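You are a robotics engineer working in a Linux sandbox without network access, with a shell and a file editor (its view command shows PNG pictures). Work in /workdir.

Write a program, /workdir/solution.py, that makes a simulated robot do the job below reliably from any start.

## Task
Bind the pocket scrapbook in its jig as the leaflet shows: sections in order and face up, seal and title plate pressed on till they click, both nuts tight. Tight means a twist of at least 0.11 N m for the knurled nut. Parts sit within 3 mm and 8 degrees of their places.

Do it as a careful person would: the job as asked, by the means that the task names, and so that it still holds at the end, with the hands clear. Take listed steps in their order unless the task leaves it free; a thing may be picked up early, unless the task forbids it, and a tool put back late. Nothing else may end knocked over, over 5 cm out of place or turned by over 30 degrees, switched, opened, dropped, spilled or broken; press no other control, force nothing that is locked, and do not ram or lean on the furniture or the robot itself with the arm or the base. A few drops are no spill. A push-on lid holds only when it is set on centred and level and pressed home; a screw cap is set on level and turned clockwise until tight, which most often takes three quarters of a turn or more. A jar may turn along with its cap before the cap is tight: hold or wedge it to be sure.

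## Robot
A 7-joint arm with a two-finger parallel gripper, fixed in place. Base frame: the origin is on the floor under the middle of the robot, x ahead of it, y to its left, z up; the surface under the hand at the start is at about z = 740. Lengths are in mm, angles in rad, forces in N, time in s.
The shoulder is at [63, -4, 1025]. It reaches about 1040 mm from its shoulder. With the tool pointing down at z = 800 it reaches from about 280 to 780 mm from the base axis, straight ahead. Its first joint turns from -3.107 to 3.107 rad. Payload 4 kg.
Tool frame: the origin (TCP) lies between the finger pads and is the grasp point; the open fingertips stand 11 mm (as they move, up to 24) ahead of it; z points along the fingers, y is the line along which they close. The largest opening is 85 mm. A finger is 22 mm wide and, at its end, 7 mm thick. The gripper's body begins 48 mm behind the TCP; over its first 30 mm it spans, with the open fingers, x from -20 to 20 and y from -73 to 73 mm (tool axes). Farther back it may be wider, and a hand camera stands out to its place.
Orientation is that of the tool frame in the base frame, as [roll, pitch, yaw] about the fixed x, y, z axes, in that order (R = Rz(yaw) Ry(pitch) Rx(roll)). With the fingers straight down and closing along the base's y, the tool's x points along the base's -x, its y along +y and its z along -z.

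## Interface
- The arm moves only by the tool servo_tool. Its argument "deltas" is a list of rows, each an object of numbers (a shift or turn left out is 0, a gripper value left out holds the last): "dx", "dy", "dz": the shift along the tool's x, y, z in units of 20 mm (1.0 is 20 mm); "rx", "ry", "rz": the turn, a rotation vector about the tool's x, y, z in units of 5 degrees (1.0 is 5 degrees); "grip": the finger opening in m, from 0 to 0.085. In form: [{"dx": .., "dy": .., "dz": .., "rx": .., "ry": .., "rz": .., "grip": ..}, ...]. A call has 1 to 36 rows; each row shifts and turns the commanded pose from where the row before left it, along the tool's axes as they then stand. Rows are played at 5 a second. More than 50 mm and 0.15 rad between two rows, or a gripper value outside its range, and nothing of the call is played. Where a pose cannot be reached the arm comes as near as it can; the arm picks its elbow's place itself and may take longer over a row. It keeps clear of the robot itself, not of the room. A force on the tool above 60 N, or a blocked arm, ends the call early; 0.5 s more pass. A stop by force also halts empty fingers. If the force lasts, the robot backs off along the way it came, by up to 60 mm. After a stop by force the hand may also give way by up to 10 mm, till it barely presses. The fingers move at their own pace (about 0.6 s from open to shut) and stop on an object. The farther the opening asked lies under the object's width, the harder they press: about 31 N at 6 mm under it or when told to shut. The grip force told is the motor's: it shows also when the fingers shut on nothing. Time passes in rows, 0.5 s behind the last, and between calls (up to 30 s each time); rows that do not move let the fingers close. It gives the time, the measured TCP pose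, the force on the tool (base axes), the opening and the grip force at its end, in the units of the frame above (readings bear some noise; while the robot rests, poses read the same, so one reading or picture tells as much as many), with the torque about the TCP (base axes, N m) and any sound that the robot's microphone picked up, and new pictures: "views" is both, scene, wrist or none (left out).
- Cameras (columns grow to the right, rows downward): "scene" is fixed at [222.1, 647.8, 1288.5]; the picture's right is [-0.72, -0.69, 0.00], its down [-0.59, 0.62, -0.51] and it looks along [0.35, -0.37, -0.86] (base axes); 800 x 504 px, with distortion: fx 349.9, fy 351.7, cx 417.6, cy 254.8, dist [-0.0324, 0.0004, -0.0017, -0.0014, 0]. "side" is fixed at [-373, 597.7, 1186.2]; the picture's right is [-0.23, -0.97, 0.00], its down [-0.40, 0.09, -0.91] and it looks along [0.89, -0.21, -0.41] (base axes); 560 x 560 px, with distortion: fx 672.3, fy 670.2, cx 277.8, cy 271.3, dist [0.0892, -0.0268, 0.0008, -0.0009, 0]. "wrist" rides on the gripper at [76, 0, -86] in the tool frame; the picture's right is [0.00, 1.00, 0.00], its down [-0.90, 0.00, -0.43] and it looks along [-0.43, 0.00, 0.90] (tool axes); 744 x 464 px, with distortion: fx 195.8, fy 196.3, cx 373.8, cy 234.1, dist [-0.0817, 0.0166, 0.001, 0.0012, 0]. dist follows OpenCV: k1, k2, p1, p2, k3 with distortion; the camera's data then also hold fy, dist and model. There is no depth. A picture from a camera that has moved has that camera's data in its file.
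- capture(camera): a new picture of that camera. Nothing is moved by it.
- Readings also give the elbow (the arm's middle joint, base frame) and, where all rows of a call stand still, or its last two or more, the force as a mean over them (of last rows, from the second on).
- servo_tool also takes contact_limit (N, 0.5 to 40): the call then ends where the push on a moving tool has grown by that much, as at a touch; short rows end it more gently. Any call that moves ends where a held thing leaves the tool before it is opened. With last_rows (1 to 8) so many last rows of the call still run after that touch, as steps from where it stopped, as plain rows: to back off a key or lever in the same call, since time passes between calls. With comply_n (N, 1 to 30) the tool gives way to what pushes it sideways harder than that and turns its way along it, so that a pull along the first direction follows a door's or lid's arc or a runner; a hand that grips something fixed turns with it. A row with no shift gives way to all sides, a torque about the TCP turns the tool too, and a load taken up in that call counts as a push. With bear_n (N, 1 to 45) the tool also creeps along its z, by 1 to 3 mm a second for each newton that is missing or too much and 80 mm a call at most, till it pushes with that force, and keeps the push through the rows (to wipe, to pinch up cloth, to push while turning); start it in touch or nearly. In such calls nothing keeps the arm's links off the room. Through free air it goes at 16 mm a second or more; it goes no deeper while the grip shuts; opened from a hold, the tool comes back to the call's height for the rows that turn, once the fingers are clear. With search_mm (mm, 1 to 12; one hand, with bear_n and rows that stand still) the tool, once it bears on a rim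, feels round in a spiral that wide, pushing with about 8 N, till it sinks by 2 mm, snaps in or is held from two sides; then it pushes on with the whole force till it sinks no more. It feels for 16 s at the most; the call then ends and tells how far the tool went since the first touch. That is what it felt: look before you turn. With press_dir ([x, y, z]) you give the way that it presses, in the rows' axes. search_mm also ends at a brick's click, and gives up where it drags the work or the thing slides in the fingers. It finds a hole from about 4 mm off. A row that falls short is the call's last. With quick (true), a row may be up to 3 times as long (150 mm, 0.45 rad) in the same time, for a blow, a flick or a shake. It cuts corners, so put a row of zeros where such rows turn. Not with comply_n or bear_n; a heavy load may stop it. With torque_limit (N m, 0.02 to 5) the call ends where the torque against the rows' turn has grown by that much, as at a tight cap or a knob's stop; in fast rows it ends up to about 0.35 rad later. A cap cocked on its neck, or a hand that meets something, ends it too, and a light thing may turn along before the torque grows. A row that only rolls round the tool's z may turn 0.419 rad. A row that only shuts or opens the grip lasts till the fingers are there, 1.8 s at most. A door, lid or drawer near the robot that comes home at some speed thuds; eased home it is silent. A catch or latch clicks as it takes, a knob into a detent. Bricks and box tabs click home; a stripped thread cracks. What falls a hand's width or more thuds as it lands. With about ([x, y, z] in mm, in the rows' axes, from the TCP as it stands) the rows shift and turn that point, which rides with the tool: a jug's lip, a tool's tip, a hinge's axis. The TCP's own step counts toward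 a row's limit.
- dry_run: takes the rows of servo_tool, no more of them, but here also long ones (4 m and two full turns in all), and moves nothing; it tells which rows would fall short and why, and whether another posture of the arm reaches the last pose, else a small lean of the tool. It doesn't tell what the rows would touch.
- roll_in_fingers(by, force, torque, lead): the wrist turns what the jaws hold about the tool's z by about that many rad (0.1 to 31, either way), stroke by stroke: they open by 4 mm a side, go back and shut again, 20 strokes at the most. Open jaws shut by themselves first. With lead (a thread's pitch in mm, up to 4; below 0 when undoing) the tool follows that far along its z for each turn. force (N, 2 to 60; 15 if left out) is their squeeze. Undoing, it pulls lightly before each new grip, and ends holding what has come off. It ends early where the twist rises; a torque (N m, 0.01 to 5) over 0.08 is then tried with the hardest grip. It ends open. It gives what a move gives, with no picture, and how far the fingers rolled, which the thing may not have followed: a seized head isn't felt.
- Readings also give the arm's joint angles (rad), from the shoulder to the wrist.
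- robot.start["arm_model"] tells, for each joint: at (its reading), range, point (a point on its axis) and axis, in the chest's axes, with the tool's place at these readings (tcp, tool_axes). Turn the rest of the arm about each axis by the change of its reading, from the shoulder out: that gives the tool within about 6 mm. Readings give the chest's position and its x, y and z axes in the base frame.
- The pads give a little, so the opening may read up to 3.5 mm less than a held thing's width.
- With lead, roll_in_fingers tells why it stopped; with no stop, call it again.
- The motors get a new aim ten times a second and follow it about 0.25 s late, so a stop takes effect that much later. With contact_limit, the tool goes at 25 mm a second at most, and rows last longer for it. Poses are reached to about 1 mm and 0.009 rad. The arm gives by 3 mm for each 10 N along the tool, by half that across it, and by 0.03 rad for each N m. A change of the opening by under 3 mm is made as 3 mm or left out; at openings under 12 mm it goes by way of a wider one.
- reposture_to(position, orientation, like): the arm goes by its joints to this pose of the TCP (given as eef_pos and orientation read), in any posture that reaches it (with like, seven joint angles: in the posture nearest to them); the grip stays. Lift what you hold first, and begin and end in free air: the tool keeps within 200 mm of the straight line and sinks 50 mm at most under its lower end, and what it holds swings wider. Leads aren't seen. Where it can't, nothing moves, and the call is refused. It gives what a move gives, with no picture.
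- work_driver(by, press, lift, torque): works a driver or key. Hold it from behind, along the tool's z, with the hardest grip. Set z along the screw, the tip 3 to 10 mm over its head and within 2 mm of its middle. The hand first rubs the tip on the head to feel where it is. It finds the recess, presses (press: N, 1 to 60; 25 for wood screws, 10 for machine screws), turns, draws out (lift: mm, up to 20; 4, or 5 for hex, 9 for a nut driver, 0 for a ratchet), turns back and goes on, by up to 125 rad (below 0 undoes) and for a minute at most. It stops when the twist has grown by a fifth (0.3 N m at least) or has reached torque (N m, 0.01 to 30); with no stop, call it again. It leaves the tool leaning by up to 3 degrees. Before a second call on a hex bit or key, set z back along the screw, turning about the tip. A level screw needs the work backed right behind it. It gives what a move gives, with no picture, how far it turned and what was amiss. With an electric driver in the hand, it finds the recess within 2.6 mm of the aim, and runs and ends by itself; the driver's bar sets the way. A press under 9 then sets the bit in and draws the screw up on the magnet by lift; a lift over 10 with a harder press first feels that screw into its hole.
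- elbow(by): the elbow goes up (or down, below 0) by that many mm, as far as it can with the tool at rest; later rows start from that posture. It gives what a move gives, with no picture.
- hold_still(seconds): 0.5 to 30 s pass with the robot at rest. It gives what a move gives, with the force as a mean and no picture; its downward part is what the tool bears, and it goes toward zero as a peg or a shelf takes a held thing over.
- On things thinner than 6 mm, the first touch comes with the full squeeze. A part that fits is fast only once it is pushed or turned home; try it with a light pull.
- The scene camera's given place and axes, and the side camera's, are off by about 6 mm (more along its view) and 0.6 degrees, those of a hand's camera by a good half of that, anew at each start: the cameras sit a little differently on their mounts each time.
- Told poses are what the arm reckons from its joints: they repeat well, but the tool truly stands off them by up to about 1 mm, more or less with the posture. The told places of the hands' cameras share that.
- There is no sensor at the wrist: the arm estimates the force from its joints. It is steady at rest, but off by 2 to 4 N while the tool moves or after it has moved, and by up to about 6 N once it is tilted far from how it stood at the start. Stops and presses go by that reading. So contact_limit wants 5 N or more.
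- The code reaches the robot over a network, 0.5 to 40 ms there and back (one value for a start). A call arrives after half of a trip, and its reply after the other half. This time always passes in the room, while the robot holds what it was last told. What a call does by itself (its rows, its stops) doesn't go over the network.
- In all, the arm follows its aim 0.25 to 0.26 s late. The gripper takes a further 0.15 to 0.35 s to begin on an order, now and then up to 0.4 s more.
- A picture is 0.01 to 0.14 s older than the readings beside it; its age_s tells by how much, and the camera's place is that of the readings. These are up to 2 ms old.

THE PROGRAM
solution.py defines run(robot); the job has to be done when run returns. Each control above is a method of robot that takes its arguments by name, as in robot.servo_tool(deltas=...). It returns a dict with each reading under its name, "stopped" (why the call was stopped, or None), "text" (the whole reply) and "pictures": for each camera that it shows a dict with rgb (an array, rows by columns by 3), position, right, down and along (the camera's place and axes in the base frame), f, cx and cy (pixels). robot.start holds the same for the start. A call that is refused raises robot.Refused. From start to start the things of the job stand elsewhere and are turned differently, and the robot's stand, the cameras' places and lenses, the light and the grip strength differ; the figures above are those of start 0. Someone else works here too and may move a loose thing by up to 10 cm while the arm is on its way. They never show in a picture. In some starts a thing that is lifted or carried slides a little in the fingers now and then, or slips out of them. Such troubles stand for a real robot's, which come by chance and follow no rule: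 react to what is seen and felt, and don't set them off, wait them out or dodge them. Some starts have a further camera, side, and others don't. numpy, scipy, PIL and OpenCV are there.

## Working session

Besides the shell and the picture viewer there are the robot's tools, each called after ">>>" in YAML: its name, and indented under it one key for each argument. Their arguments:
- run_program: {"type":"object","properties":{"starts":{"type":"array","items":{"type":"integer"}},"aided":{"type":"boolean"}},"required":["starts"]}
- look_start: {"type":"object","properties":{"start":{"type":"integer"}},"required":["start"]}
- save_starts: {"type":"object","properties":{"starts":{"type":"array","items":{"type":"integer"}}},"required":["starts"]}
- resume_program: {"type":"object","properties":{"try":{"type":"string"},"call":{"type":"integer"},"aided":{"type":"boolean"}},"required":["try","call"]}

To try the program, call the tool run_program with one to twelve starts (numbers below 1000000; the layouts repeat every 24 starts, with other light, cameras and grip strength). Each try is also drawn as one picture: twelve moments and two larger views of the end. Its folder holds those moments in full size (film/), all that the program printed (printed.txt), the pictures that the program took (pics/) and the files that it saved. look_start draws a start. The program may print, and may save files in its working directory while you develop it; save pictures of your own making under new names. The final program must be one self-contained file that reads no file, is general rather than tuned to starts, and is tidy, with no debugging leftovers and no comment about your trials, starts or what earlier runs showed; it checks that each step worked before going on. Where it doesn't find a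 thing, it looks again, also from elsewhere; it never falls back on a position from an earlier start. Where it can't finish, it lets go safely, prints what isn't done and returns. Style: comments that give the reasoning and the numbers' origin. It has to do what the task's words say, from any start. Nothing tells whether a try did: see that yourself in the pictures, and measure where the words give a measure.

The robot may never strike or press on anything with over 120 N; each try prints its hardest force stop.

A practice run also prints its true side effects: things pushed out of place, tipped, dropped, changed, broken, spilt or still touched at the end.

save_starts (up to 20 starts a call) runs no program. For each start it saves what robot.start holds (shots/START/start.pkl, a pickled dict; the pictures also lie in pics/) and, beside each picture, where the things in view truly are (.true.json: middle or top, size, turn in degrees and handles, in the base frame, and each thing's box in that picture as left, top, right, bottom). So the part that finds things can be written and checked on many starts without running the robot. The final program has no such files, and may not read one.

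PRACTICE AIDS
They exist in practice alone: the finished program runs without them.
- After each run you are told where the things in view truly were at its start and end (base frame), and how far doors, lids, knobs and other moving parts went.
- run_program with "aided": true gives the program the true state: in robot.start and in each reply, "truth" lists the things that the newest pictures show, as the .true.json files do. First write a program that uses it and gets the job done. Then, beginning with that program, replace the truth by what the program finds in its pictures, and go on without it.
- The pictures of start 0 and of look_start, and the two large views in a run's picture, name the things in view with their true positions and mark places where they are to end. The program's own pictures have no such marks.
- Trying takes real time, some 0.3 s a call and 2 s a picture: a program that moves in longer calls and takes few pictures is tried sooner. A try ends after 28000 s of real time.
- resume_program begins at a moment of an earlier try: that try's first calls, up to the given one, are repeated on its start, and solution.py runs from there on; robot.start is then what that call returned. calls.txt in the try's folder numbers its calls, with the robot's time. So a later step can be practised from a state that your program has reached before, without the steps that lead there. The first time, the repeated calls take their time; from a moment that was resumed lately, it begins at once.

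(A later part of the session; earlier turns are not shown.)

```bash
cd /workdir; cat src/20_arm* src/30_parts*
```

```text
# ---------------------------------------------------------------- the arm

ROW_MM, ROW_RAD = 20.0, math.radians(5)  # servo_tool's units
MOST_ROWS = 36
SHOULDER = np.array([60.0, 0.0, 1025.0])
WRIST_TO_TCP = 309.5  # from the arm's model, as is the 735 mm of upper arm and forearm together
REACH = 720.0  # shoulder to wrist, with the elbow still a little bent
MOST_WRIST_ROLL = math.radians(150)  # the last joint ends at 175 degrees
TOUCH = 6.0  # N; the force reading errs by up to 4 N while the arm moves


class Setback(Exception):
    """A step went wrong in a way that another try may mend."""


class Missing(Setback):
    """A part is nowhere to be seen."""


def downward(angle):
    """Tool axes with the fingers straight down and the camera's side (tool x) at this angle."""
    return np.c_[heading(angle), np.cross(-UP, heading(angle)), -UP]


def stance(pose):
    """A tool pose's roll against the direction away from the shoulder, and its lean in its own axes."""
    axis = np.cross(-UP, pose.R[:, 2])
    lean = unit(axis) * math.atan2(np.linalg.norm(axis), -pose.R[2, 2])
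    upright = turn(-lean) @ pose.R
    return wrap(bearing(upright[:, 0]) - bearing(pose.p - SHOULDER)), lean @ upright


def in_reach(tool):
    wrist = tool((0, 0, -WRIST_TO_TCP))
    return (np.linalg.norm(wrist - SHOULDER) <= REACH and level_gap(wrist, SHOULDER) > 230
            and abs(stance(tool)[0]) < MOST_WRIST_ROLL - 0.3 * tool.tilt)


def drawn_in(tool):
    """The same pose, shifted level toward the shoulder as far as it takes to reach it."""
    wrist = tool((0, 0, -WRIST_TO_TCP)) - SHOULDER
    excess = math.hypot(*wrist[:2]) - math.sqrt((REACH + 5) ** 2 - wrist[2] ** 2)
    return tool.shifted(-max(excess, 0.0) * unit(at_height(wrist, 0)))


def between(a, b, step):
    """Poses along the straight line from a to b. The hand rolls the way round that the last joint allows."""
    (roll_a, lean_a), (roll_b, lean_b) = stance(a), stance(b)
    first = roll_a + bearing(a.p - SHOULDER)
    roll = roll_b - roll_a + wrap(bearing(b.p - SHOULDER) - bearing(a.p - SHOULDER))
    swing = abs(roll) + np.linalg.norm(lean_b - lean_a)
    count = max(1, math.ceil(max(np.linalg.norm(b.p - a.p) / step, swing / 0.13)))  # a row turns 0.15 rad at most
    return [Pose(a.p + s * (b.p - a.p), downward(first + s * roll) @ turn(lean_a + s * (lean_b - lean_a)))
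            for s in np.arange(1, count + 1) / count]


class Arm:
    """The controls in terms of poses. aim is the commanded pose, from which the next rows count."""

    def __init__(self, robot):
        self.robot = robot
        self.mount = np.zeros(6)
        self.clicked = False
        self.read(robot.start)
        self.aim = self.pose

    def read(self, reply):
        self.reply = reply
        self.pose = Pose(reply["eef_pos"], Rotation.from_euler("xyz", reply["orientation"]).as_matrix())
        self.opening, self.stopped = reply["opening"], reply.get("stopped") or ""
        self.strained = "out of reach" in reply.get("text", "")
        sounds = "".join(line for line in reply.get("text", "").splitlines() if line.startswith("heard"))
        self.clicked |= "snap" in sounds or "click" in sounds

    def rows(self, poses):
        rows = []
        for before, after in zip([self.aim] + poses, poses):
            step = np.r_[before.local(after.p) / ROW_MM, turn_vector(before.R.T @ after.R) / ROW_RAD]
            rows.append(dict(zip(("dx", "dy", "dz", "rx", "ry", "rz"), map(float, step))))
        return rows

    def play(self, poses, grip=None, **options):
        """Runs one row a pose. True if it ended at a touch that it was told to feel for."""
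        far = not options and max(np.linalg.norm(pose.p - self.aim.p) for pose in poses) > 60
        count = 6 if far and max(pose.tilt for pose in poses) > 0.15 else MOST_ROWS
        for first in range(0, len(poses), count):
            if far:
                self.raise_elbow()
            part = poses[first:first + count]
            rows = self.rows(part)
            if grip is not None:
                rows[0]["grip"] = float(np.clip(grip, 0, 85)) / 1000
            self.read(self.robot.servo_tool(deltas=rows, **options))
            self.aim = self.commanded([self.aim] + part, options)
            if self.stopped and options and "left the tool" not in self.stopped:
                return True
            if self.stopped or (self.strained and not alike(self.pose, part[-1], 5, 0.05)):
                raise Setback(self.stopped or "the arm can't get there")
        return False

    def swivel(self):
        """The angle by which the elbow stands aside from its highest place."""
        axis = unit(self.pose((0, 0, -WRIST_TO_TCP)) - SHOULDER)
        aside, elbow = unit(np.cross(UP, axis)), self.reply["elbow"] - SHOULDER
        return math.atan2(elbow @ aside, elbow @ np.cross(axis, aside))

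    def raise_elbow(self):
        """The elbow drifts aside when the hand leans at long reach, and then the wrist's joints run out."""
        for _ in range(4):
            if abs(self.swivel()) > 0.35:  # what MOST_WRIST_ROLL leaves to spare
                self.read(self.robot.elbow(by=100))

    def straighten(self):
        """Goes into the plain posture, with the elbow up and the wrist unrolled. It takes free air all round."""
        away = bearing(self.pose.p - SHOULDER)
        with contextlib.suppress(self.robot.Refused):
            self.read(self.robot.reposture_to(position=self.pose.p.tolist(), orientation=[math.pi, 0.0, away],
                                              like=[away, 0.3, 0.0, 1.5, 0.0, 1.3, 0.0]))
            self.aim = self.pose

    def commanded(self, poses, options):
        """Where the robot counts on from after a call along these poses."""
        if "row's line" in self.stopped:
            path = [pose for a, b in zip(poses, poses[1:]) for pose in between(a, b, 0.2)]
            return min(path, key=lambda pose: np.linalg.norm(pose.p - self.pose.p))
        last = poses[-1]
        if self.stopped or "bear_n" in options or np.linalg.norm(last.p - self.pose.p) > 5:
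            return self.pose
        # The readings scatter about the commanded pose; leaning toward them keeps small errors from adding up.
        return last.nudged(0.4 * np.r_[self.pose.p - last.p, turn_vector(self.pose.R @ last.R.T)])

    def move(self, *goals, step=35.0, **options):
        """Goes through the goals, step mm a row, and rests for a row so that a picture shows the last pose."""
        poses = [self.aim]
        for goal in goals:
            poses += map(drawn_in, between(poses[-1], goal, step))
        return self.play(poses[1:] + poses[-1:], **options)

    def feel(self, goal, step=3.0):
        """Goes slowly toward the goal; True if something was met on the way."""
        return self.move(goal, step=step, contact_limit=TOUCH)

    def rise(self, by, step=20.0):
        self.move(self.aim.shifted(by * UP), step=step)

    def settle(self, goal, within=0.4):
        """The joints stick and come to rest up to 1 mm off, elsewhere after each new approach of 3 mm or more."""
        for _ in range(6):
            self.move(goal.shifted(3 * UP), goal)
            twist = abs(turn_vector(self.pose.R @ goal.R.T)[2])
            if level_gap(self.pose.p, goal.p) + 20 * twist < within:
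                break

    def grip(self, opening):
        self.play([self.aim], grip=opening)

    def bear(self, force, **options):
        self.play([self.aim] * 4, bear_n=force, **options)

    def wipe(self, way, force):
        """Slides the fingertips this way over what they touch, pressing down on it."""
        self.play(between(self.aim, self.aim.shifted(way), 4.0), bear_n=force, press_dir=list(-self.aim.R[2]))

    def roll(self, **options):
        self.read(self.robot.roll_in_fingers(**options))
        self.aim = self.pose

    def look(self):
        picture = self.robot.capture(camera="wrist")["pictures"]["wrist"]
        return View(picture, self.mount, self.pose, self.opening)


# ---------------------------------------------------------------- the parts
# Sizes are measured on the kit. Each part's frame lies in the middle of its top face: x runs across the book,
# away from the spine, and y along the spine, toward the book's head.

TABLE, RACK_FLOOR, RAILS, JIG_TOP = 740.0, 743.0, 751.0, 758.0
POSTS = np.array([(-19.0, 35.0, 0.0), (-19.0, -35.0, 0.0)])
POST_HEIGHT = 63.0  # over the back cover's underside; the last 4 mm are a cone
BRACKET_HEIGHT = 4.8

JIG_PLATE = rectangle((50, 75), z=-0.8, piece=15)  # its rounded edge shows a little under the top
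BRACKET = ((28.6, 54.7), (14.7, 54.7), (14.7, 62.7), (36.6, 62.7), (36.6, 36.7), (28.6, 36.7))
JIG_BRACKETS = joined(polygon([(sx * x, sy * y) for x, y in BRACKET], z=BRACKET_HEIGHT, sign=1)
                      for sx in (-1, 1) for sy in (-1, 1))

# Spreads for a fit (x, y, z in mm; roll, pitch, yaw in rad).
LYING = (4, 4, 4, 0.03, 0.03, 0.1)  # from one picture, which tells little of a tilt
ASKEW = (4, 4, 8, 0.12, 0.12, 0.1)
FLAT = (2, 2, 0.3, 0.002, 0.002, 0.1)  # on a surface of known height
JUST_GRIPPED = (1, 1, 0.5, 0.015, 0.015, 0.03)
UNMOVED = (0.4, 0.4, 0.3, 0.003, 0.003, 0.005)
NEARBY = (3, 2, 1.5)  # pixels; a search so short doesn't stray onto the edges of things beneath


def jig_shape(eye):
    return JIG_BRACKETS.silhouette(eye, BRACKET_HEIGHT) + JIG_PLATE.upper_rim(eye)


def posts_shape(eye, low, high):
    return joined(rod(eye, post, low, high, 2.4, piece=5) for post in POSTS)


def holes(x):
    return joined(circle((x, y, 0), 2.9, 4, weight=1.5) for y in POSTS[:, 1])


def best(fits):
    return max(fits, key=lambda fit: fit.quality)


def hole_contrast(view, pose, x, y):
    """A hole's colour against the face round it, as a logarithm."""
    hole, face = (view.colours(pose, circle((x, y, 0), radius, 2)) for radius in (1.0, 5.3))
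    return np.log(hole.mean(0) / np.median(face, 0))


class Part:
    """A kind of loose part: how it is seen and how it is held."""

    name = ""
    half, thick = (0.0, 0.0), 0.0
    place = (0.0, 0.0)  # in the book's frame
    flat = None  # its outline from above
    step = 1.3  # mm a pixel when a picture is searched for it; about what the hand camera gives from 250 mm
    yaws = half_turn(3)  # 1.5 degrees off moves a board's corner by one such pixel
    flips = (0.0,)  # turns that the flat outline doesn't tell apart but the full shape does
    twins = (0.0,)  # turns that no picture tells apart
    spins = (0.0,)  # turns that make no difference to the part at all
    least = 0.5  # the quality from which a fit is believed
    rests = ((RAILS, 2.0), (RACK_FLOOR, 1.5), (TABLE, 2.0))  # usual heights, and from how near each is taken as true
    sides = (math.pi / 2, -math.pi / 2)  # where the hand camera may point, in the part's frame
    grip_at = (0.0, 0.0)
    width = 0.0  # between the jaws
    slack = 7.0  # between each open jaw and the part
    tips = -4.5  # the fingertips' height over the part's underside, where there is room for that
    stands = 0.0  # what stands up from its top face
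    shifts = (0.0,)  # of the grip along the jaws
    rolls = (0.0,)  # degrees by which the jaws may stand askew to the part's sides
    most_pitch, most_roll = 6.0, 2.0  # degrees that the hand may lean when it sets the part in the book

    @property
    def small(self):
        """One picture tells neither the distance nor the tilt of a small part."""
        return max(self.half) < 20

    def shape(self, eye):
        return self.flat.upper_rim(eye)

    def tint(self, view):
        return view

    def likeness(self, view, pose):
        """From 0 to 1: whether the colours at this pose are the part's. Edges alone fit many things."""
        return 1.0

    def fit(self, views, guess, sigma, reaches=(5, 3, 2, 1.5)):
        fit = Fit([self.tint(view) for view in views], self.shape, guess, sigma, reaches)
        fit.quality = fit.support * min(1.0, fit.shown / 0.8) * max(self.likeness(view, fit.pose) for view in views)
        return fit

    def match(self, views, guess):
        return best(self.fit(views, guess.spun(flip), FLAT if self.small else LYING) for flip in self.flips)

    def sightings(self, view, centre, half, rests, possible):
        """The fits of this part in a square of the picture, best first. rests are heights it may lie on."""
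        fits = []
        for rest in rests:
            plan = Plan(self.tint(view), at_height(centre, rest + self.thick), half, self.step)
            guesses = plan.matches(self.flat, self.yaws, 0.3, min(self.half))
            fits += [self.match([view], guess) for guess in guesses]
        kept, eye = [], view.camera.p
        for fit in sorted(fits, key=lambda fit: -fit.quality):
            apart = all(level_gap(fit.pose.along_sight(eye, k.pose.p[2]).p, k.pose.p) > min(self.half) for k in kept)
            if fit.quality > self.least and apart and possible(self, fit.pose, eye):
                kept.append(fit)
        return kept

    def nearest(self, pose, other):
        """Of the poses that look the same as pose, the one turned most like other."""
        return min((pose.spun(turned) for turned in self.twins), key=lambda p: abs(wrap(p.yaw - other.yaw)))

    def centred(self, view, pose):
        return pose

    def resting(self, pose):
        """The height of its top, if it lies about flat on one of its usual rests."""
        flat = pose.tilt < (0.1 if self.small else 0.04)
        tops = [rest + self.thick for rest, within in self.rests if flat and abs(pose.p[2] - self.thick - rest) < within]
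        return tops[0] if tops else None

    def locate(self, views, guess):
        """The full pose from two pictures, the first from about straight above."""
        tilts = [0.12 if reach > 20 else 0.03 for reach in self.half[::-1]]  # a short side shows no tilt
        sigma, eye = (4, 4, 4, *tilts, 0.1), views[0].camera.p
        if self.small:
            above = self.centred(views[0], self.fit(views[:1], guess, FLAT).pose)
            heights = np.arange(max(above.p[2] - 14, TABLE + self.thick), above.p[2] + 15)
            z = max(heights, key=lambda z: self.fit(views[1:], above.along_sight(eye, z), UNMOVED, (1.5,)).quality)
            fit = self.fit(views, above.along_sight(eye, z), sigma, (2, 1.5))
            fit.pose = Pose.level(above.along_sight(eye, self.resting(fit.pose) or fit.pose.p[2]).p, fit.pose.yaw)
            return fit
        guesses = [guess.along_sight(eye, guess.p[2] + rise) for rise in (-3, 0, 3)]
        fit = best([self.fit(views, guess, sigma, (7, 5, 3, 2, 1.5))] + [self.fit(views, g, sigma, NEARBY) for g in guesses])
        if self.resting(fit.pose):
            flat = fit.pose.along_sight(eye, self.resting(fit.pose))
            fit = self.fit(views, Pose.level(flat.p, flat.yaw), FLAT, NEARBY)
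        return fit

    def firmest(self, views, pose, shifts, sigma):
        return max((self.fit(views, pose @ shift, sigma, NEARBY) for shift in shifts), key=lambda fit: fit.support)

    def in_jaws(self, view, pose, side):
        """The fit of a part that was held at pose, but may have slid in the jaws or turned between them."""
        along, across = heading(side), heading(side + math.pi / 2)
        shifts = [Pose(mm * UP) for mm in (0, -3, -6, 3)]
        if self.small:
            return self.firmest([view], pose, shifts, (0.3, 0.3, 1.5, 0.005, 0.005, 0.02))
        shifts += [Pose(mm * along) for mm in (-4, 4)] + [Pose(0 * UP, turn(a * across)) for a in (-0.14, -0.07, 0.07, 0.14)]
        return self.firmest([view], pose, shifts, np.r_[1 + 2 * np.abs(along[:2]), 1, 0.05 - 0.035 * np.abs(along[:2]), 0.03])

    def on_book(self, views, seat):
        """The fit of a board at its seat or stuck above it; if it isn't there, that of the board beneath."""
        rises = (0, -self.thick, *range(4, round(JIG_TOP + POST_HEIGHT - seat.p[2]) + 6, 4))
        return self.firmest(views, seat, [Pose(rise * UP) for rise in rises], (1, 1, 1.5, 0.04, 0.06, 0.02))

    def corners(self):
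        x, y = self.half
        return box_corners((-x, x), (-y, y), (0, -self.thick))

    def underside(self):
        xs, ys = (np.linspace(-reach, reach, math.ceil(reach / 2) + 1) for reach in self.half)
        return box_corners(xs, ys, (-self.thick,))

    def height_at(self, pose, points):
        """The part's top under each point; 0 beside it."""
        local = pose.local(points)
        return (np.abs(local[:, :2]) < self.half).all(1) * pose(local * (1, 1, 0))[:, 2]


class Section(Part):
    half, thick, width = (27.0, 53.0), 4.4, 54.0
    flat = rectangle(half)
    flips = (0.0, math.pi)
    shifts = (0.0, 12.0, -12.0)  # the gripper's links are 40 mm wide, and have to go between the posts
    rolls = (0.0, 2.0, -2.0, 4.0, -4.0)  # at 4 degrees one finger stands 4 mm lower than the other

    def __init__(self, name):
        self.name = name

    def shape(self, eye):
        return self.flat.upper_rim(eye) + holes(POSTS[0, 0])

    def likeness(self, view, pose):
        """A busy print can pass for holes, so the margin between the holes must also be plain."""
        rgb, seen, _ = view.plan(pose @ Pose((POSTS[0, 0], 0, 0)), (5, 26), 1.0)
        grey = np.log(np.maximum(rgb.mean(-1), 0) + 40)
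        busy = np.abs(cv2.GaussianBlur(grey, (0, 0), 0.8) - cv2.GaussianBlur(grey, (0, 0), 3))
        pierced = max(np.abs(hole_contrast(view, pose, x, y)).max() for x, y, _ in POSTS)
        return ramp(busy[seen].mean() if seen.any() else 0.05, 0.2, 0.0) * ramp(pierced, -0.15, 0.25)


class FrontCover(Section):
    half, thick, width = (28.0, 54.0), 3.0, 56.0
    flat = rectangle(half)


class BackCover(Part):
    """It is taken by both posts: they stand clear of whatever the cover lies on or against."""

    name = "back cover"
    half, thick = (28.0, 54.0), 3.0
    paper = rectangle((24, 50), sign=-1)  # pale, inside a dark border
    border = rectangle((27.9, 53.8), sign=1, weight=0.5)
    flat = paper + border
    flips = (0.0, math.pi)
    sides = (0.0, math.pi)
    grip_at, width, slack, tips = (POSTS[0, 0], 0.0), 74.8, 5.1, 28.0
    stands = 32.0
    rolls = (0.0, 2.0, -2.0)

    def board(self, eye):
        return self.paper + self.border.silhouette(eye, self.thick)

    def shape(self, eye):
        return self.board(eye) + posts_shape(eye, 2, 55)

    def likeness(self, view, pose):
        border, paper = (view.colours(pose, rectangle(half)).mean(-1) for half in ((26, 52), (20, 46)))
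        return ramp(np.percentile(border, 70) / np.median(paper), 0.8, 0.6)

    def match(self, views, guess):
        # A tilt swings the posts far out of place, so the board alone gives it first.
        guess = Fit(views, self.board, guess, ASKEW, (7, 5, 3, 2)).pose
        return best(self.fit(views, guess.spun(flip), LYING, (8, 5, 3, 2, 1.5)) for flip in self.flips)


class Strip(Part):
    name, place = "brass strip", (POSTS[0, 0], 0.0)
    half, thick, width, slack, tips = (8.0, 51.0), 3.0, 16.0, 4.5, -3.0
    flat = rectangle(half) + holes(0)
    twins = spins = (0.0, math.pi)
    rolls = (0.0, 4.0, -4.0, 8.0, -8.0, 12.0, -12.0)  # it is narrow, so both fingers still reach it
    most_pitch, most_roll = 10.0, 4.0

    def shape(self, eye):
        return rectangle(self.half).upper_rim(eye) + holes(0)

    def likeness(self, view, pose):
        face = view.colours(pose, rectangle((4, 27)))
        brassy = ramp(np.percentile(face[:, 2] / face[:, 0], 30), 1.2, 0.6)
        return brassy * ramp(max(hole_contrast(view, pose, 0, y).mean() for y in POSTS[:, 1]), 0.0, -0.5)


class Emblem(Part):
    """What is pressed into a frame on the front cover. The jaws close along the spine, clear of the posts."""

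    step = 0.9
    rests = ((RAILS, 6.0), (RACK_FLOOR, 1.5), (TABLE, 2.0))  # their stands are as high as the rails
    sides = (0.0, math.pi)
    slack = 5.0
    tips = 0.5  # the fingers land on the frame, which stands 1.5 mm proud, when the emblem has just entered it
    most_pitch = 0.0


class Plate(Emblem):
    name, place = "title plate", (9.5, 24.0)
    half, thick, width = (15.0, 9.0), 5.0, 18.0
    label = rectangle((12.8, 6.9), sign=-1, piece=4, trim=1)
    flat = label
    yaws = half_turn(6)
    twins = (0.0, math.pi)

    def shape(self, eye):
        return self.label + rectangle(self.half, piece=5, weight=0.3).upper_rim(eye)

    def centred(self, view, pose):
        """Glare on the rim passes for an end of the label, so the ends of the lettering decide."""
        grey = np.log(np.maximum(view.plan(pose, (18, 5), 0.25)[0].mean(-1), 0) + 10)
        across, along = np.abs(np.arange(-5, 5.1, 0.25)), np.abs(np.arange(-13, 13.1, 0.25))
        ink = np.abs(grey[across > 3.7].mean(0) - grey[across <= 2].mean(0))
        scores = np.correlate(np.minimum(ink, np.median(ink[32:-32])), np.select([along > 11.1, along > 8], [-1.6, 1.0]))
        return pose @ Pose(((scores.argmax() - len(scores) // 2) * 0.25 - 0.3, 0, 0))  # it stands 0.3 mm to the right

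    def likeness(self, view, pose):
        """A white label with dark lettering, in a brass rim that has much less blue in it."""
        paper, rim = (view.colours(pose, rectangle(half)) for half in ((11, 5), (14.2, 8.2)))
        lettering = view.colours(pose, line((-9, 0, 0), (9, 0, 0), UP, piece=4))
        whiter = np.median(paper[:, 2] / paper[:, 0]) - np.percentile(rim[:, 2] / rim[:, 0], 70)
        return ramp(whiter, 0.0, 0.1) * ramp(lettering.mean() / np.median(paper.mean(-1)), 1.05, 0.9)


class Seal(Emblem):
    name, place = "seal", (9.5, -24.0)
    half, thick, width = (14.0, 14.0), 7.0, 28.0
    # The wax's radius every 15 degrees, with the bee upright. Its lobes tell how the seal is turned.
    radii = (12.7, 12.1, 11.7, 11.6, 11.5, 11.6, 11.5, 11.7, 12.4, 12.7, 12.0, 11.3,
             11.2, 12.9, 12.7, 11.6, 11.5, 11.8, 11.9, 11.8, 11.5, 11.4, 11.8, 12.5)
    wax = polygon([r * heading(k * math.pi / 12) for k, r in enumerate(radii)], trim=0, sign=1)
    flat = circle((0, 0, 0), 11.9)
    yaws = (0.0,)

    def shape(self, eye):
        return self.wax.silhouette(eye, 4.0)

    def match(self, views, guess):
        return best(self.fit(views, guess.spun(angle), FLAT, NEARBY) for angle in 2 * half_turn(15))

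    def nearest(self, pose, other):
        """The lobes are too faint to be told apart; they only refine a turn that is known to 15 degrees."""
        return Pose(pose.p, other.R)

    def likeness(self, view, pose):
        red, green, _ = view.colours(pose, circle((0, 0, 0), 9, 4)).T
        return ramp(np.percentile((red - green) / (red + 30), 20), 0.15, 0.35)

    def tint(self, view):
        """Red shows dark and all else pale, which hides the brass rim and the shadows beside the wax."""
        green_share = (view.rgb[..., 1:2] + 2) / (view.rgb[..., :1] + 2)
        return view.recoloured(np.repeat(20 + 400 * np.clip(green_share - 0.35, 0, 0.45), 3, -1))


class Nut(Part):
    name = "nut"
    half, thick, width = (8.0, 8.0), 10.5, 16.0
    bore = circle((0, 0, 0), 2.6, 4, sign=1, weight=1.5)
    flat = circle((0, 0, 0), 8) + bore
    step = 0.9
    yaws = (0.0,)
    sides = spins = np.radians(np.arange(0, 360, 15))
    tips = 1.5
    most_pitch = 0.0

    def shape(self, eye):
        return circle((0, 0, 0), 8, 10).upper_rim(eye) + self.bore

    def likeness(self, view, pose):
        """A smooth face round a dark bore, and another colour beyond it on most sides."""
        face, beyond = (np.log(view.colours(pose, circle((0, 0, 0), radius, 4))) for radius in (5.3, 10.5))
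        rough = np.abs(face - (np.roll(face, 1, 0) + np.roll(face, -1, 0)) / 2).mean()  # a gleam changes smoothly
        apart = np.percentile(np.abs(beyond - np.median(face, 0)).max(-1), 30)
        return ramp(hole_contrast(view, pose, 0, 0).mean(), -0.1, -0.4) * ramp(rough, 0.14, 0.07) * ramp(apart, 0, 0.15)


class TippedNut(Part):
    """A nut that has fallen on its side; x runs along its bore."""

    name = "tipped nut"
    half, thick, width = (5.25, 8.0), 15.4, 16.0
    flat = rectangle(half, piece=4, trim=1)
    step = 0.9
    yaws = half_turn(10)
    twins = spins = sides = (0.0, math.pi)
    tips = 2.0

    def shape(self, eye):
        middle, bore = -self.thick / 2 * UP, heading(0) * self.half[0]
        sight = unit((eye - middle) * (0, 1, 1))
        across = np.cross(heading(0), sight)
        outlines = [line(middle + 8 * out - 0.8 * bore, middle + 8 * out + 0.8 * bore, out, 4) for out in (across, -across)]
        for end in (bore, -bore):  # of the end that faces the eye, the lower half makes the outline
            rim = [middle + end + 8 * (math.cos(a) * across + math.sin(a) * sight * np.sign((end - eye) @ end))
                   for a in np.linspace(0.4, math.pi - 0.4, 4)]
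            outlines += [line(a, b, unit(end)) for a, b in zip(rim, rim[1:])]
        return joined(outlines)

    def likeness(self, view, pose):
        """Brass has much less blue in it than the wood or the table round it."""
        side, beyond = (view.colours(pose, rectangle(half, z=z, trim=0)) for half, z in (((3, 5), -2), ((11, 13), -8)))
        blue, round_about = np.percentile(side[:, 2] / side[:, 0], 40), np.percentile(beyond[:, 2] / beyond[:, 0], 25)
        return ramp(blue / round_about, 0.95, 0.7) * ramp(np.median(side[:, 1] / side[:, 0]), 0.4, 0.55)


BACK, STRIP, PLATE, SEAL, NUT, TIPPED_NUT = BackCover(), Strip(), Plate(), Seal(), Nut(), TippedNut()
# In the leaflet's order.
BOARDS = [Section(name + " section") for name in (
    "road map", "marbled", "ledger", "bus ticket", "postage", "music", "blue patterned", "moth", "dictionary",
    "shell")] + [FrontCover("front cover")]
```

```bash
cd /workdir; cat src/40_book* src/50_stock* src/57_grasp*
```

```text
# ---------------------------------------------------------------- the book in its jig

class Book:
    """pose is the middle of the back cover's underside; it has 0.6 mm of play in the jig."""

    def __init__(self, pose):
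        self.pose = pose
        self.layers = []  # what lies on the posts, from the back cover up
        self.emblems = []
        self.nuts = []  # the posts that have one

    @property
    def top(self):
        return sum(part.thick for part in self.layers)

    def stand_at(self, pose):
        self.pose = Pose.level(at_height(pose.p, JIG_TOP), pose.yaw)

    def seat(self, part):
        """Where the part goes next."""
        place = POSTS[len(self.nuts), :2] if part is NUT else part.place
        return self.pose @ Pose((*place, self.top + part.thick))

    def height_at(self, points, margin=0.0):
        """The top of the jig or the book, widened by margin, under each point; 0 beside them."""
        x, y, _ = np.moveaxis(self.pose.local(points), -1, 0)
        wide, long = np.abs(x) - margin, np.abs(y) - margin
        tops = [JIG_TOP * ((wide < 50) & (long < 75)),
                (JIG_TOP + BRACKET_HEIGHT) * ((wide < 37) & (long < 63) & (np.abs(y) + margin > 36))]
        if self.layers:
            boards = sum(part.thick for part in self.layers if part is not STRIP)
            tops.append((JIG_TOP + boards) * ((wide < 28) & (long < 54)))
            tops += [(JIG_TOP + boards + part.thick) * (np.abs(x - part.place[0]) < part.half[0] + margin)
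                     * (np.abs(y - part.place[1]) < part.half[1] + margin)
                     for part in self.emblems + [STRIP] * (STRIP in self.layers)]
            tops += [(JIG_TOP + POST_HEIGHT) * (np.hypot(x - px, y - py) < margin + (8 if k < len(self.nuts) else 2.5))
                     for k, (px, py, _) in enumerate(POSTS)]
        return np.max(tops, 0)

    def shape(self, eye):
        """The posts count most; what lies on them, and the jig, may be half a millimetre off."""
        jig = jig_shape(eye)
        if not self.layers:
            return jig
        middles = jig.points.mean(1)
        sight = (eye - middles) / (eye[2] - middles[:, 2:])
        passing = middles + sight * (np.linspace(6, max(self.top, 6), 8)[:, None, None] - middles[:, 2:])
        hidden = ((np.abs(passing[..., 0]) < 29) & (np.abs(passing[..., 1]) < 55)).any(0)
        outlines = [jig.only(~hidden).moved(0, 0.15), posts_shape(eye, self.top + 1, POST_HEIGHT - 5)]
        for layer in range(len(self.layers) - 1 - (self.layers[-1] is STRIP), len(self.layers)):
            part = self.layers[layer]
            origin = np.array([*part.place, sum(p.thick for p in self.layers[:layer + 1])])
            rim = part.board(eye - origin) if part is BACK else rectangle(part.half).upper_rim(eye - origin)
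            outlines.append(rim.moved(origin, 0.4))
        return joined(outlines)

    def fit(self, views, guess):
        return Fit(views, self.shape, guess, (3, 3, 0.7, 0.001, 0.001, 0.05))

    def search(self, views):
        """The best fit within 200 mm of where it stood."""
        outlines = [(JIG_PLATE + JIG_BRACKETS if self.top < 15 else JIG_PLATE, 1.0)]
        outlines += [(rectangle(BACK.half), self.top)] * bool(self.layers)
        guesses, yaws = [self.pose], self.pose.yaw + half_turn(3) - math.pi / 2
        for view, (outline, height) in itertools.product(views, outlines):
            plan = Plan(view, at_height(self.pose.p, JIG_TOP + height), 270, 1.3)
            guesses += [pose.at_height(JIG_TOP) for pose in plan.matches(outline, yaws, 0.2, 25, 4)]
        fits = [Fit(views, self.shape, guess, (5, 5, 0.7, 0.001, 0.001, 0.1), (8, 5, 3, 2, 1.5)) for guess in guesses]
        return max(fits, key=lambda fit: fit.support * min(fit.shown, 0.7))

    def on_posts(self, part, pose):
        """Whether the posts go through the holes of a board at this pose."""
        seat, own = self.seat(part), POSTS - (*part.place, 0)
        return all(level_gap(hole, post) < 3 for hole, post in zip(part.nearest(pose, seat)(own), seat(own)))

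    def explains(self, part, pose, eye):
        """Whether what looks like a loose part at this pose, seen from eye, is rather the jig or the book."""
        under = self.height_at(pose.p, -3)
        if pose.p[2] < min(under, JIG_TOP + self.top) - 2:
            return True
        top = JIG_TOP + (POST_HEIGHT if part is NUT else self.top)
        at = self.pose.local(pose.along_sight(eye, top).p)
        if part is NUT:
            return any(level_gap(at, post) < 8 for post in self.nuts)
        return part in BOARDS and level_gap(at, (0, 0)) < 8 and pose.p[2] < top + 2.5


# ---------------------------------------------------------------- the loose parts on the table

def table_colour(view, jig):
    """The bare table's colour, which stands for the light and the camera's colour cast."""
    rgb, seen, _ = view.plan(Pose(at_height(jig.p, TABLE), jig.R), (380, 170), 2.0)
    rgb = cv2.GaussianBlur(rgb, (0, 0), 1)
    rough = cv2.GaussianBlur(np.abs(cv2.Laplacian(rgb.mean(-1), cv2.CV_32F)), (0, 0), 2)
    high, low = rgb.max(-1), rgb.min(-1)
    return np.median(rgb[seen & (high < 235) & (low > 0.68 * high) & (rough < np.percentile(rough[seen], 40))], 0)


def looks(view, pose, table):
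    """What tells the boards apart, and how far this picture can be trusted with it (0 to 1).

    Pale paper burns out in full light, so only the shadiest third of the margin and of the page is used.
    """
    rgb, seen, points = view.plan(pose, (24, 49), 1.0)
    x, y, _ = np.moveaxis(pose.local(points), -1, 0)
    margin, page = seen & (x < -13) & (np.abs(np.abs(y) - 35) > 6), seen & (x > -8)
    if margin.sum() < 150 or page.sum() < 600:
        return np.zeros(len(LOOKS_SPREAD)), 0.0
    colour = np.log((np.clip(rgb, 0, 255) + 8) / (table + 8)).astype(np.float32)

    def blurred(region, mm):
        mask = np.repeat(region[..., None], 3, -1).astype(np.float32)
        return cv2.GaussianBlur(colour * mask, (0, 0), mm) / (cv2.GaussianBlur(mask, (0, 0), mm) + 1e-6)

    def shadiest(region, mm):
        light = blurred(region, mm).mean(-1)
        return region & (light <= np.percentile(light[region], 35))

    shady_margin, shady_page = shadiest(margin, 2), shadiest(page, 10)
    paper = np.median(colour[shady_margin], 0)
    printing = (colour - blurred(page, 4))[shady_page]
    strength = np.sqrt((printing ** 2).mean()) + 0.002
    ink, hues = printing.mean(1) / strength, (printing[:, ::2] - printing[:, 1:2]) / strength
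    features = np.r_[paper[::2] - paper[1], paper.mean(), hues.std(0), ink @ hues / len(ink),
                     (ink ** 3).mean() / (ink.std() + 0.01) ** 3, math.log(strength)]
    white = (rgb[shady_page].min(-1) > 240).mean()
    clipped = np.mean([(rgb[region].max(-1) > 250).mean() for region in (shady_margin, shady_page)])
    near = min(1.0, 200 / np.linalg.norm(view.camera.p - pose.p))
    return features, (1 - white) * (1 - 0.7 * clipped) * near ** 2


# Each board's looks run from the first row, in shade, to the second, in glare. Columns: the paper's red and blue
# against its green, and its lightness; how much the print varies in red and blue; how these go with its darkness;
# how sparse the print is, and how strong. All but the sparseness stem from logarithms of the colours.
LOOKS = np.array([
    [(0.06, 0.03, -0.26, 0.43, 0.18, -0.07, -0.05, -1.02, -2.29),  # road map
     (0.03, 0.10, 0.47, 0.96, 0.30, -0.23, -0.17, -2.08, -3.33)],
    [(1.06, -0.37, -0.68, 0.72, 0.29, -0.62, 0.24, -0.42, -1.33),  # marbled
     (0.44, -0.11, 0.09, 0.73, 0.38, -0.60, 0.30, -0.82, -2.38)],
    [(-0.26, -0.26, -0.61, 0.58, 0.33, -0.15, 0.24, -1.69, -2.67),  # ledger
     (-0.20, -0.11, 0.33, 1.33, 0.14, -0.81, 0.05, -2.02, -3.23)],
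    [(0.23, -1.25, -0.38, 0.13, 0.71, -0.10, 0.51, -1.33, -1.73),  # bus ticket
     (-0.03, -0.08, 0.40, 0.35, 0.47, -0.26, 0.42, -1.44, -2.48)],
    [(0.29, 0.41, -0.78, 0.53, 0.42, 0.10, -0.27, -0.18, -1.76),  # postage
     (0.17, 0.33, 0.34, 0.68, 0.42, 0.51, -0.33, -1.29, -1.90)],
    [(0.12, -0.16, 0.01, 0.08, 0.17, -0.05, 0.13, -3.75, -2.52),  # music
     (0.01, 0.09, 0.38, 0.28, 0.82, -0.22, 0.63, -2.80, -2.00)],
    [(-0.48, 0.27, -0.39, 0.52, 0.25, 0.42, -0.17, -1.10, -2.00),  # blue patterned
     (-0.30, 0.13, 0.40, 1.21, 0.20, 0.85, -0.12, -1.63, -3.08)],
    [(0.56, -0.92, -0.38, 0.59, 1.26, -0.15, 0.36, -3.59, -1.84),  # moth
     (0.08, -0.20, 0.25, 0.32, 0.61, -0.20, 0.21, -3.68, -2.05)],
    [(0.10, -0.06, -1.06, 0.21, 0.26, -0.05, 0.10, -1.58, -2.54),  # dictionary
     (0.05, 0.05, 0.20, 0.11, 0.12, -0.02, 0.01, -2.17, -3.06)],
    [(0.44, 0.11, -0.12, 0.42, 0.46, -0.12, 0.28, -2.86, -2.40),  # shell
     (0.02, 0.11, 0.44, 0.57, 0.53, -0.49, 0.38, -3.09, -2.84)],
    [(-0.23, -0.10, -1.27, 0.12, 0.23, -0.05, 0.20, -0.85, -1.58),  # front cover
     (-0.20, -0.08, -0.78, 0.21, 0.67, -0.19, 0.55, -1.17, -1.42)],
])
LOOKS_SPREAD = np.array((0.04, 0.05, 0.29, 0.06, 0.08, 0.05, 0.06, 0.51, 0.34))


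def misfit(features):
    """For each board, how unlike it these looks are. One stray feature counts for little."""
    offset, span = (features - LOOKS[:, 0]) / LOOKS_SPREAD, (LOOKS[:, 1] - LOOKS[:, 0]) / LOOKS_SPREAD
    glare = np.clip((offset * span).sum(-1) / (span ** 2).sum(-1), -0.15, 1.15)
    return 3 * np.log1p((offset - glare[:, None] * span) ** 2 / 5).sum(-1)


MOST_DOUBT = 25.0  # true sightings stay under 20
CLEAR_LEAD = 12.0  # of a naming over the next best; good pictures give 15 to 60


class Track:
    """A thing seen on the table, and what all its pictures say."""

    def __init__(self, pose):
        self.pose, self.quality = pose, 0.0
        self.strikes = 0  # close looks and grips that didn't bear it out
        # Until a picture shows its print, it is a poor likeness of every board.
        self.misfits, self.weight = np.full(len(BOARDS), 1.2), 0.1

    def learn(self, features, weight):
        # The best pictures count far more than the many from afar.
        self.misfits, self.weight = self.misfits + weight ** 2 * misfit(features), self.weight + weight ** 2

    def doubt(self, part):
        doubt = 20 * (1 - self.quality) + 5 * self.strikes
        if part in BOARDS:  # what it is more like some other board counts twice
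            doubt += (2 * self.misfits[BOARDS.index(part)] - self.misfits.min()) / self.weight
        return doubt


class Stock:
    """The parts that still lie about. The boards share one list, and are told apart all together."""

    def __init__(self, book, table):
        self.book, self.table = book, table
        self.layout = book.pose  # where the jig stood at first, which tells where the table is free
        self.boards = []
        self.others = {part: [] for part in (BACK, PLATE, SEAL, STRIP, NUT, TIPPED_NUT)}
        self.last_seen = {}  # the poses of parts that are no longer where they were
        self.handled = set()  # parts that the jaws have closed on
        self.bare = []  # free points of the table
        self.vacated = []  # poses on the rails from which boards were taken

    def tracks(self, part):
        return self.others.get(part, self.boards)

    def note(self, view, part, centre, half, rests):
        """Searches a picture for parts of this kind, and returns the tracks of those seen."""
        seen = []
        for fit in part.sightings(view, centre, half, rests, self.possible):
            features, weight = looks(view, fit.pose, self.table) if part in BOARDS else (None, 0.0)

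            def same(track):
                contrary = weight and weight * (misfit(features)[track.misfits.argmin()] - misfit(features).min())
                return (level_gap(track.pose.p, fit.pose.p) < min(part.half) and track not in seen
                        and (alike(track.pose, fit.pose, 6, 0.1) or contrary < 4))

            track = next(filter(same, self.tracks(part)), None)
            if track is None:
                track = Track(self.last_seen.get(part, self.layout))
                self.tracks(part).append(track)
            track.pose, track.quality = part.nearest(fit.pose, track.pose), max(track.quality, fit.quality)
            if weight:
                track.learn(features, weight * fit.quality)
            seen.append(track)
        return seen

    def possible(self, part, pose, eye):
        """Only the book is high enough to prop a part up far over the racks."""
        propped = self.book.height_at(pose.p, max(part.half)) > 0
        highest = JIG_TOP + POST_HEIGHT + 15 if propped else RAILS + 25
        return TABLE - 5 < pose.p[2] < highest and not self.book.explains(part, pose, eye)

    def doubts(self, part):
        """The wanted parts of this kind, and a row of doubts for each: about every track, then about having none."""
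        wanted = [board for board in BOARDS if board not in self.book.layers] if part in BOARDS else [part]
        rows = [[track.doubt(p) for track in self.tracks(part)] + [MOST_DOUBT] * len(wanted) for p in wanted]
        return wanted, np.array(rows, ndmin=2)

    def named(self, part):
        """The track of each part of this kind that has one."""
        tracks, (wanted, doubts) = self.tracks(part), self.doubts(part)
        return {p: tracks[column] for p, column in zip(wanted, linear_sum_assignment(doubts)[1]) if column < len(tracks)}

    def unclear(self):
        """The tracks that would get other names, or lose theirs, at little cost."""
        doubts, tracks = self.doubts(BOARDS[0])[1], set()
        rows, columns = linear_sum_assignment(doubts)
        for row, column in zip(rows, columns):
            changed = doubts.copy()
            changed[row, column if column < len(self.boards) else slice(len(self.boards), None)] = 1e3
            others = linear_sum_assignment(changed)[1]
            if changed[rows, others].sum() - doubts[rows, columns].sum() < CLEAR_LEAD or column >= len(self.boards):
                tracks.update(columns[columns != others], others[columns != others])
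        return [track for k, track in enumerate(self.boards) if k in tracks]

    def likeliest(self, part):
        return self.named(part).get(part)

    def neighbours(self, part):
        """The other boards that lie about, with their poses."""
        return [(board, track.pose) for board, track in self.named(BOARDS[0]).items() if board is not part]

    def taken_places(self, part):
        return ([pose.p for _, pose in self.neighbours(part)]
                + [track.pose.p for tracks in self.others.values() for track in tracks])

    def put(self, part, track, pose):
        track.pose = pose
        self.tracks(part).append(track)

    def forget(self, part, track):
        self.tracks(part).remove(track)

    def taken(self, part, track):
        self.forget(part, track)
        on_rails = track.pose.tilt < 0.02 and abs(track.pose.p[2] - part.thick - RAILS) < 1
        if on_rails and part in BOARDS + [BACK]:
            self.vacated.append(track.pose)
        if part is PLATE and not self.tracks(SEAL):  # the seal lies beside it on their tray, the same way up
            self.put(SEAL, Track(None), track.pose @ Pose((-64, 0, SEAL.thick - PLATE.thick)))

    def note_bare(self, view):
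        """Notes points of the table, between the racks' front and back, with room for a board."""
        plan = Plan(view, at_height(view.camera.p, TABLE), 300, 2.0)
        hue = np.log(cv2.GaussianBlur(np.maximum(plan.rgb, 0), (0, 0), 1.5) + 8) - np.log(self.table + 8)
        bare = plan.seen & (plan.steepness < 0.05) & (np.ptp(hue, axis=-1) < 0.2)
        room = plan.step * cv2.distanceTransform(np.pad(bare, 1).astype(np.uint8), cv2.DIST_L2, 5)[1:-1, 1:-1]
        # A wall beyond the table's rim is as plain as the table, but doesn't join up with what lies round the racks.
        patches = cv2.connectedComponents((room > 3).astype(np.uint8))[1]
        table_top = np.isin(patches, patches[(room > 3) & (np.abs(self.layout.local(plan.points)[..., 0]) < 330)])
        points = plan.points[::10, ::10][(table_top & (room > 64))[::10, ::10]]
        self.bare += [point for point in points if np.all(np.abs(self.layout.local(point)[:2]) < (480, 130))]


# ---------------------------------------------------------------- choosing a grasp

FINGER_HALF = 11.0
PITCHES = (0, 3, -3, 6, -6, *(sign * degrees for degrees in range(10, 51, 5) for sign in (1, -1)))
# What is known to be free, in the jig's frame: the racks end about 330 mm to either side, the table some way
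# beyond, and the leaflet leans back from about 170 mm behind the jig.
FREE_SIDE, FREE_BACK = 410.0, 170.0


@functools.cache
def hand_points(opening):
    """Points all over the hand, a few mm apart, in the tool frame: gripper, camera housing and wrist."""
    wrist = np.array([48 * heading(k * math.pi / 4) + z * UP for k in range(8) for z in (-110, -310)])
    hulls = hand_hulls(opening) + [box_corners((50, 100), (-25, 25), (-75, -130)), wrist]
    points = np.vstack([(hull[:, None] * share + hull * (1 - share)).reshape(-1, 3)
                        for hull in hulls for share in np.linspace(0, 0.5, 5)])
    return points[np.unique(np.round(points / 4), axis=0, return_index=True)[1]]


class Grasp:
    """A way to hold a part that lies at pose. tool is the tool's pose in the part's frame.

    A pitch (about the line on which the jaws close) or a roll leans the hand back toward the robot, for parts
    that an upright hand can't reach.
    """

    def __init__(self, part, pose, side, pitch, roll, shift, slack):
        # Where a part lies aslant on its edge, the jaws close level and at that edge's height.
        slope = 0.0 if part.stands else math.asin(pose.R[2] @ heading(side + math.pi / 2))
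        frame = Pose(-abs(math.sin(slope)) * part.width / 2 * pose.R[2], turn(-slope * heading(side)))
        on_rails = pose.tilt < 0.05 and abs(pose.p[2] - part.thick - RAILS) < 2
        room = RAILS - RACK_FLOOR - 1 if on_rails else 0.0
        pitched = downward(side) @ turn((0, math.radians(pitch), 0))
        R = pitched @ turn((math.radians(roll), 0, 0))
        corner = FINGER_HALF * abs(pitched[2, 0]) + (part.width / 2 + 4) * abs(R[2, 1])
        tips = max(part.tips, corner - room)
        # Leaning fingers meet the part with their lowest corner, so they go on till that is at its middle.
        tip = (np.array([*part.grip_at, tips - part.thick]) + shift * heading(side)
               + FINGER_HALF * at_height(pitched[:, 2], 0))
        self.part, self.side = part, side
        self.tool = frame @ Pose(tip - R[:, 2] * fingertip(part.width), R)
        self.way_out = frame.R @ (UP - 0.5 * at_height(R[:, 2], 0))
        self.width = part.width * math.cos(slope)
        self.opening = min(round(self.width + 2 * slack), 85)
        self.clearance = tips - corner  # of the lowest finger over the part's underside
        self.spare = max(-self.clearance, 0.0) + 1.5  # by so much the fingers may stop short and still hold
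        self.upright = abs(pitch) <= part.most_pitch and abs(roll) <= part.most_roll

    def over(self, pose, height=0.0, back=0.0):
        """The tool's pose on its way in to a part at pose; back draws the camera more nearly over the part."""
        return pose @ self.tool.shifted(height * self.way_out - back * self.upright * heading(self.side))

    def way_in(self, pose):
        far = ((80, 64), (50, 26)) if self.part.small else ((75, 35), (50, 17))
        return [self.over(pose, height, back) for height, back in (*far, (30, 0), (15, 0), (0, 0))]

    def spin_for(self, seat):
        """The seat, turned as the part allows, that suits the wrist best; None if the hand can't get there."""
        seats = [seat.spun(spin) for spin in self.part.spins]
        seats = [s for s in seats if self.upright and in_reach(self.over(s)) and in_reach(self.over(s, 50))]
        return min(seats, key=lambda s: abs(stance(self.over(s))[0]), default=None)


def overlap(points, stock, part, margin=0.0):
    """How deep (mm) the lowest of these points is in the book, or in another board than part."""
    points = points[points[:, 2] < JIG_TOP + POST_HEIGHT + 10]
    tops = [stock.book.height_at(points, margin)]
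    tops += [board.height_at(pose, points) for board, pose in stock.neighbours(part)
             if len(points) and level_gap(pose.p, points.mean(0)) < 200]
    return (np.max(tops, 0) - points[:, 2]).max(initial=-np.inf)


def crowding(tools, opening, point, stock):
    """How far (mm) the hand stands out of the space known to be free, when it works at this point."""
    points, at = hand_points(opening), stock.layout.local(point)
    hand = np.vstack([stock.layout.local(tool(points)) for tool in tools])
    height = hand[:, 2] + JIG_TOP - TABLE
    beside = np.abs(hand[:, 0]).max() - max(FREE_SIDE, abs(at[0]) + 25)
    behind = (hand[:, 1] - 0.5 * height).max() - max(FREE_BACK, at[1] + 15)
    low = RAILS + 15 - TABLE - height[np.tile(points[:, 2] < -40, len(tools))].min()  # the body over the racks
    return max(beside, 0) + max(behind, 0) + 10 * max(low, 0)


def choose_grasp(part, pose, stock, failed=(), most=150.0):
    """The easiest grasp on a part at pose, best one that can take it straight to the book; None if there is none.

    Costs are in degrees of pitch, up to most. failed holds tool poses that came to nothing; their like is avoided.
    """
    choices = [(abs(pitch) + 3 * abs(roll) + 0.15 * abs(shift) + 3 * (part.slack - slack), side, pitch, roll, shift, slack)
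               for side, pitch, roll, shift, slack
               in itertools.product(part.sides, PITCHES, part.rolls, part.shifts, (part.slack, 3.0))]
    chosen, least = None, most
    for cost, *choice in sorted(choices):
        if cost >= least:
            break
        grasp = Grasp(part, pose, *choice)
        tool = grasp.over(pose)
        if not (in_reach(tool) and in_reach(grasp.over(pose, 25))):
            continue
        cost += abs(stance(tool)[0])
        cost += 25 * (grasp.spin_for(stock.book.seat(part)) is None)  # it would have to be set down and taken again
        cost += sum(15 * ramp(level_gap(tool.p, f.p) / 15 + np.linalg.norm(turn_vector(f.R.T @ tool.R)), 1, 0)
                    for f in failed)
        if cost >= least:
            continue
        way = grasp.way_in(pose)
        cost += crowding(way[::4], grasp.opening, pose.p, stock)
        hand = np.vstack([step(hand_points(grasp.opening)) for step in way])
        # The fingertips may come down on what the part lies on.
        if cost < least and overlap(hand, stock, part, 2.0) < grasp.spare:
            chosen, least = grasp, cost
    return chosen
```

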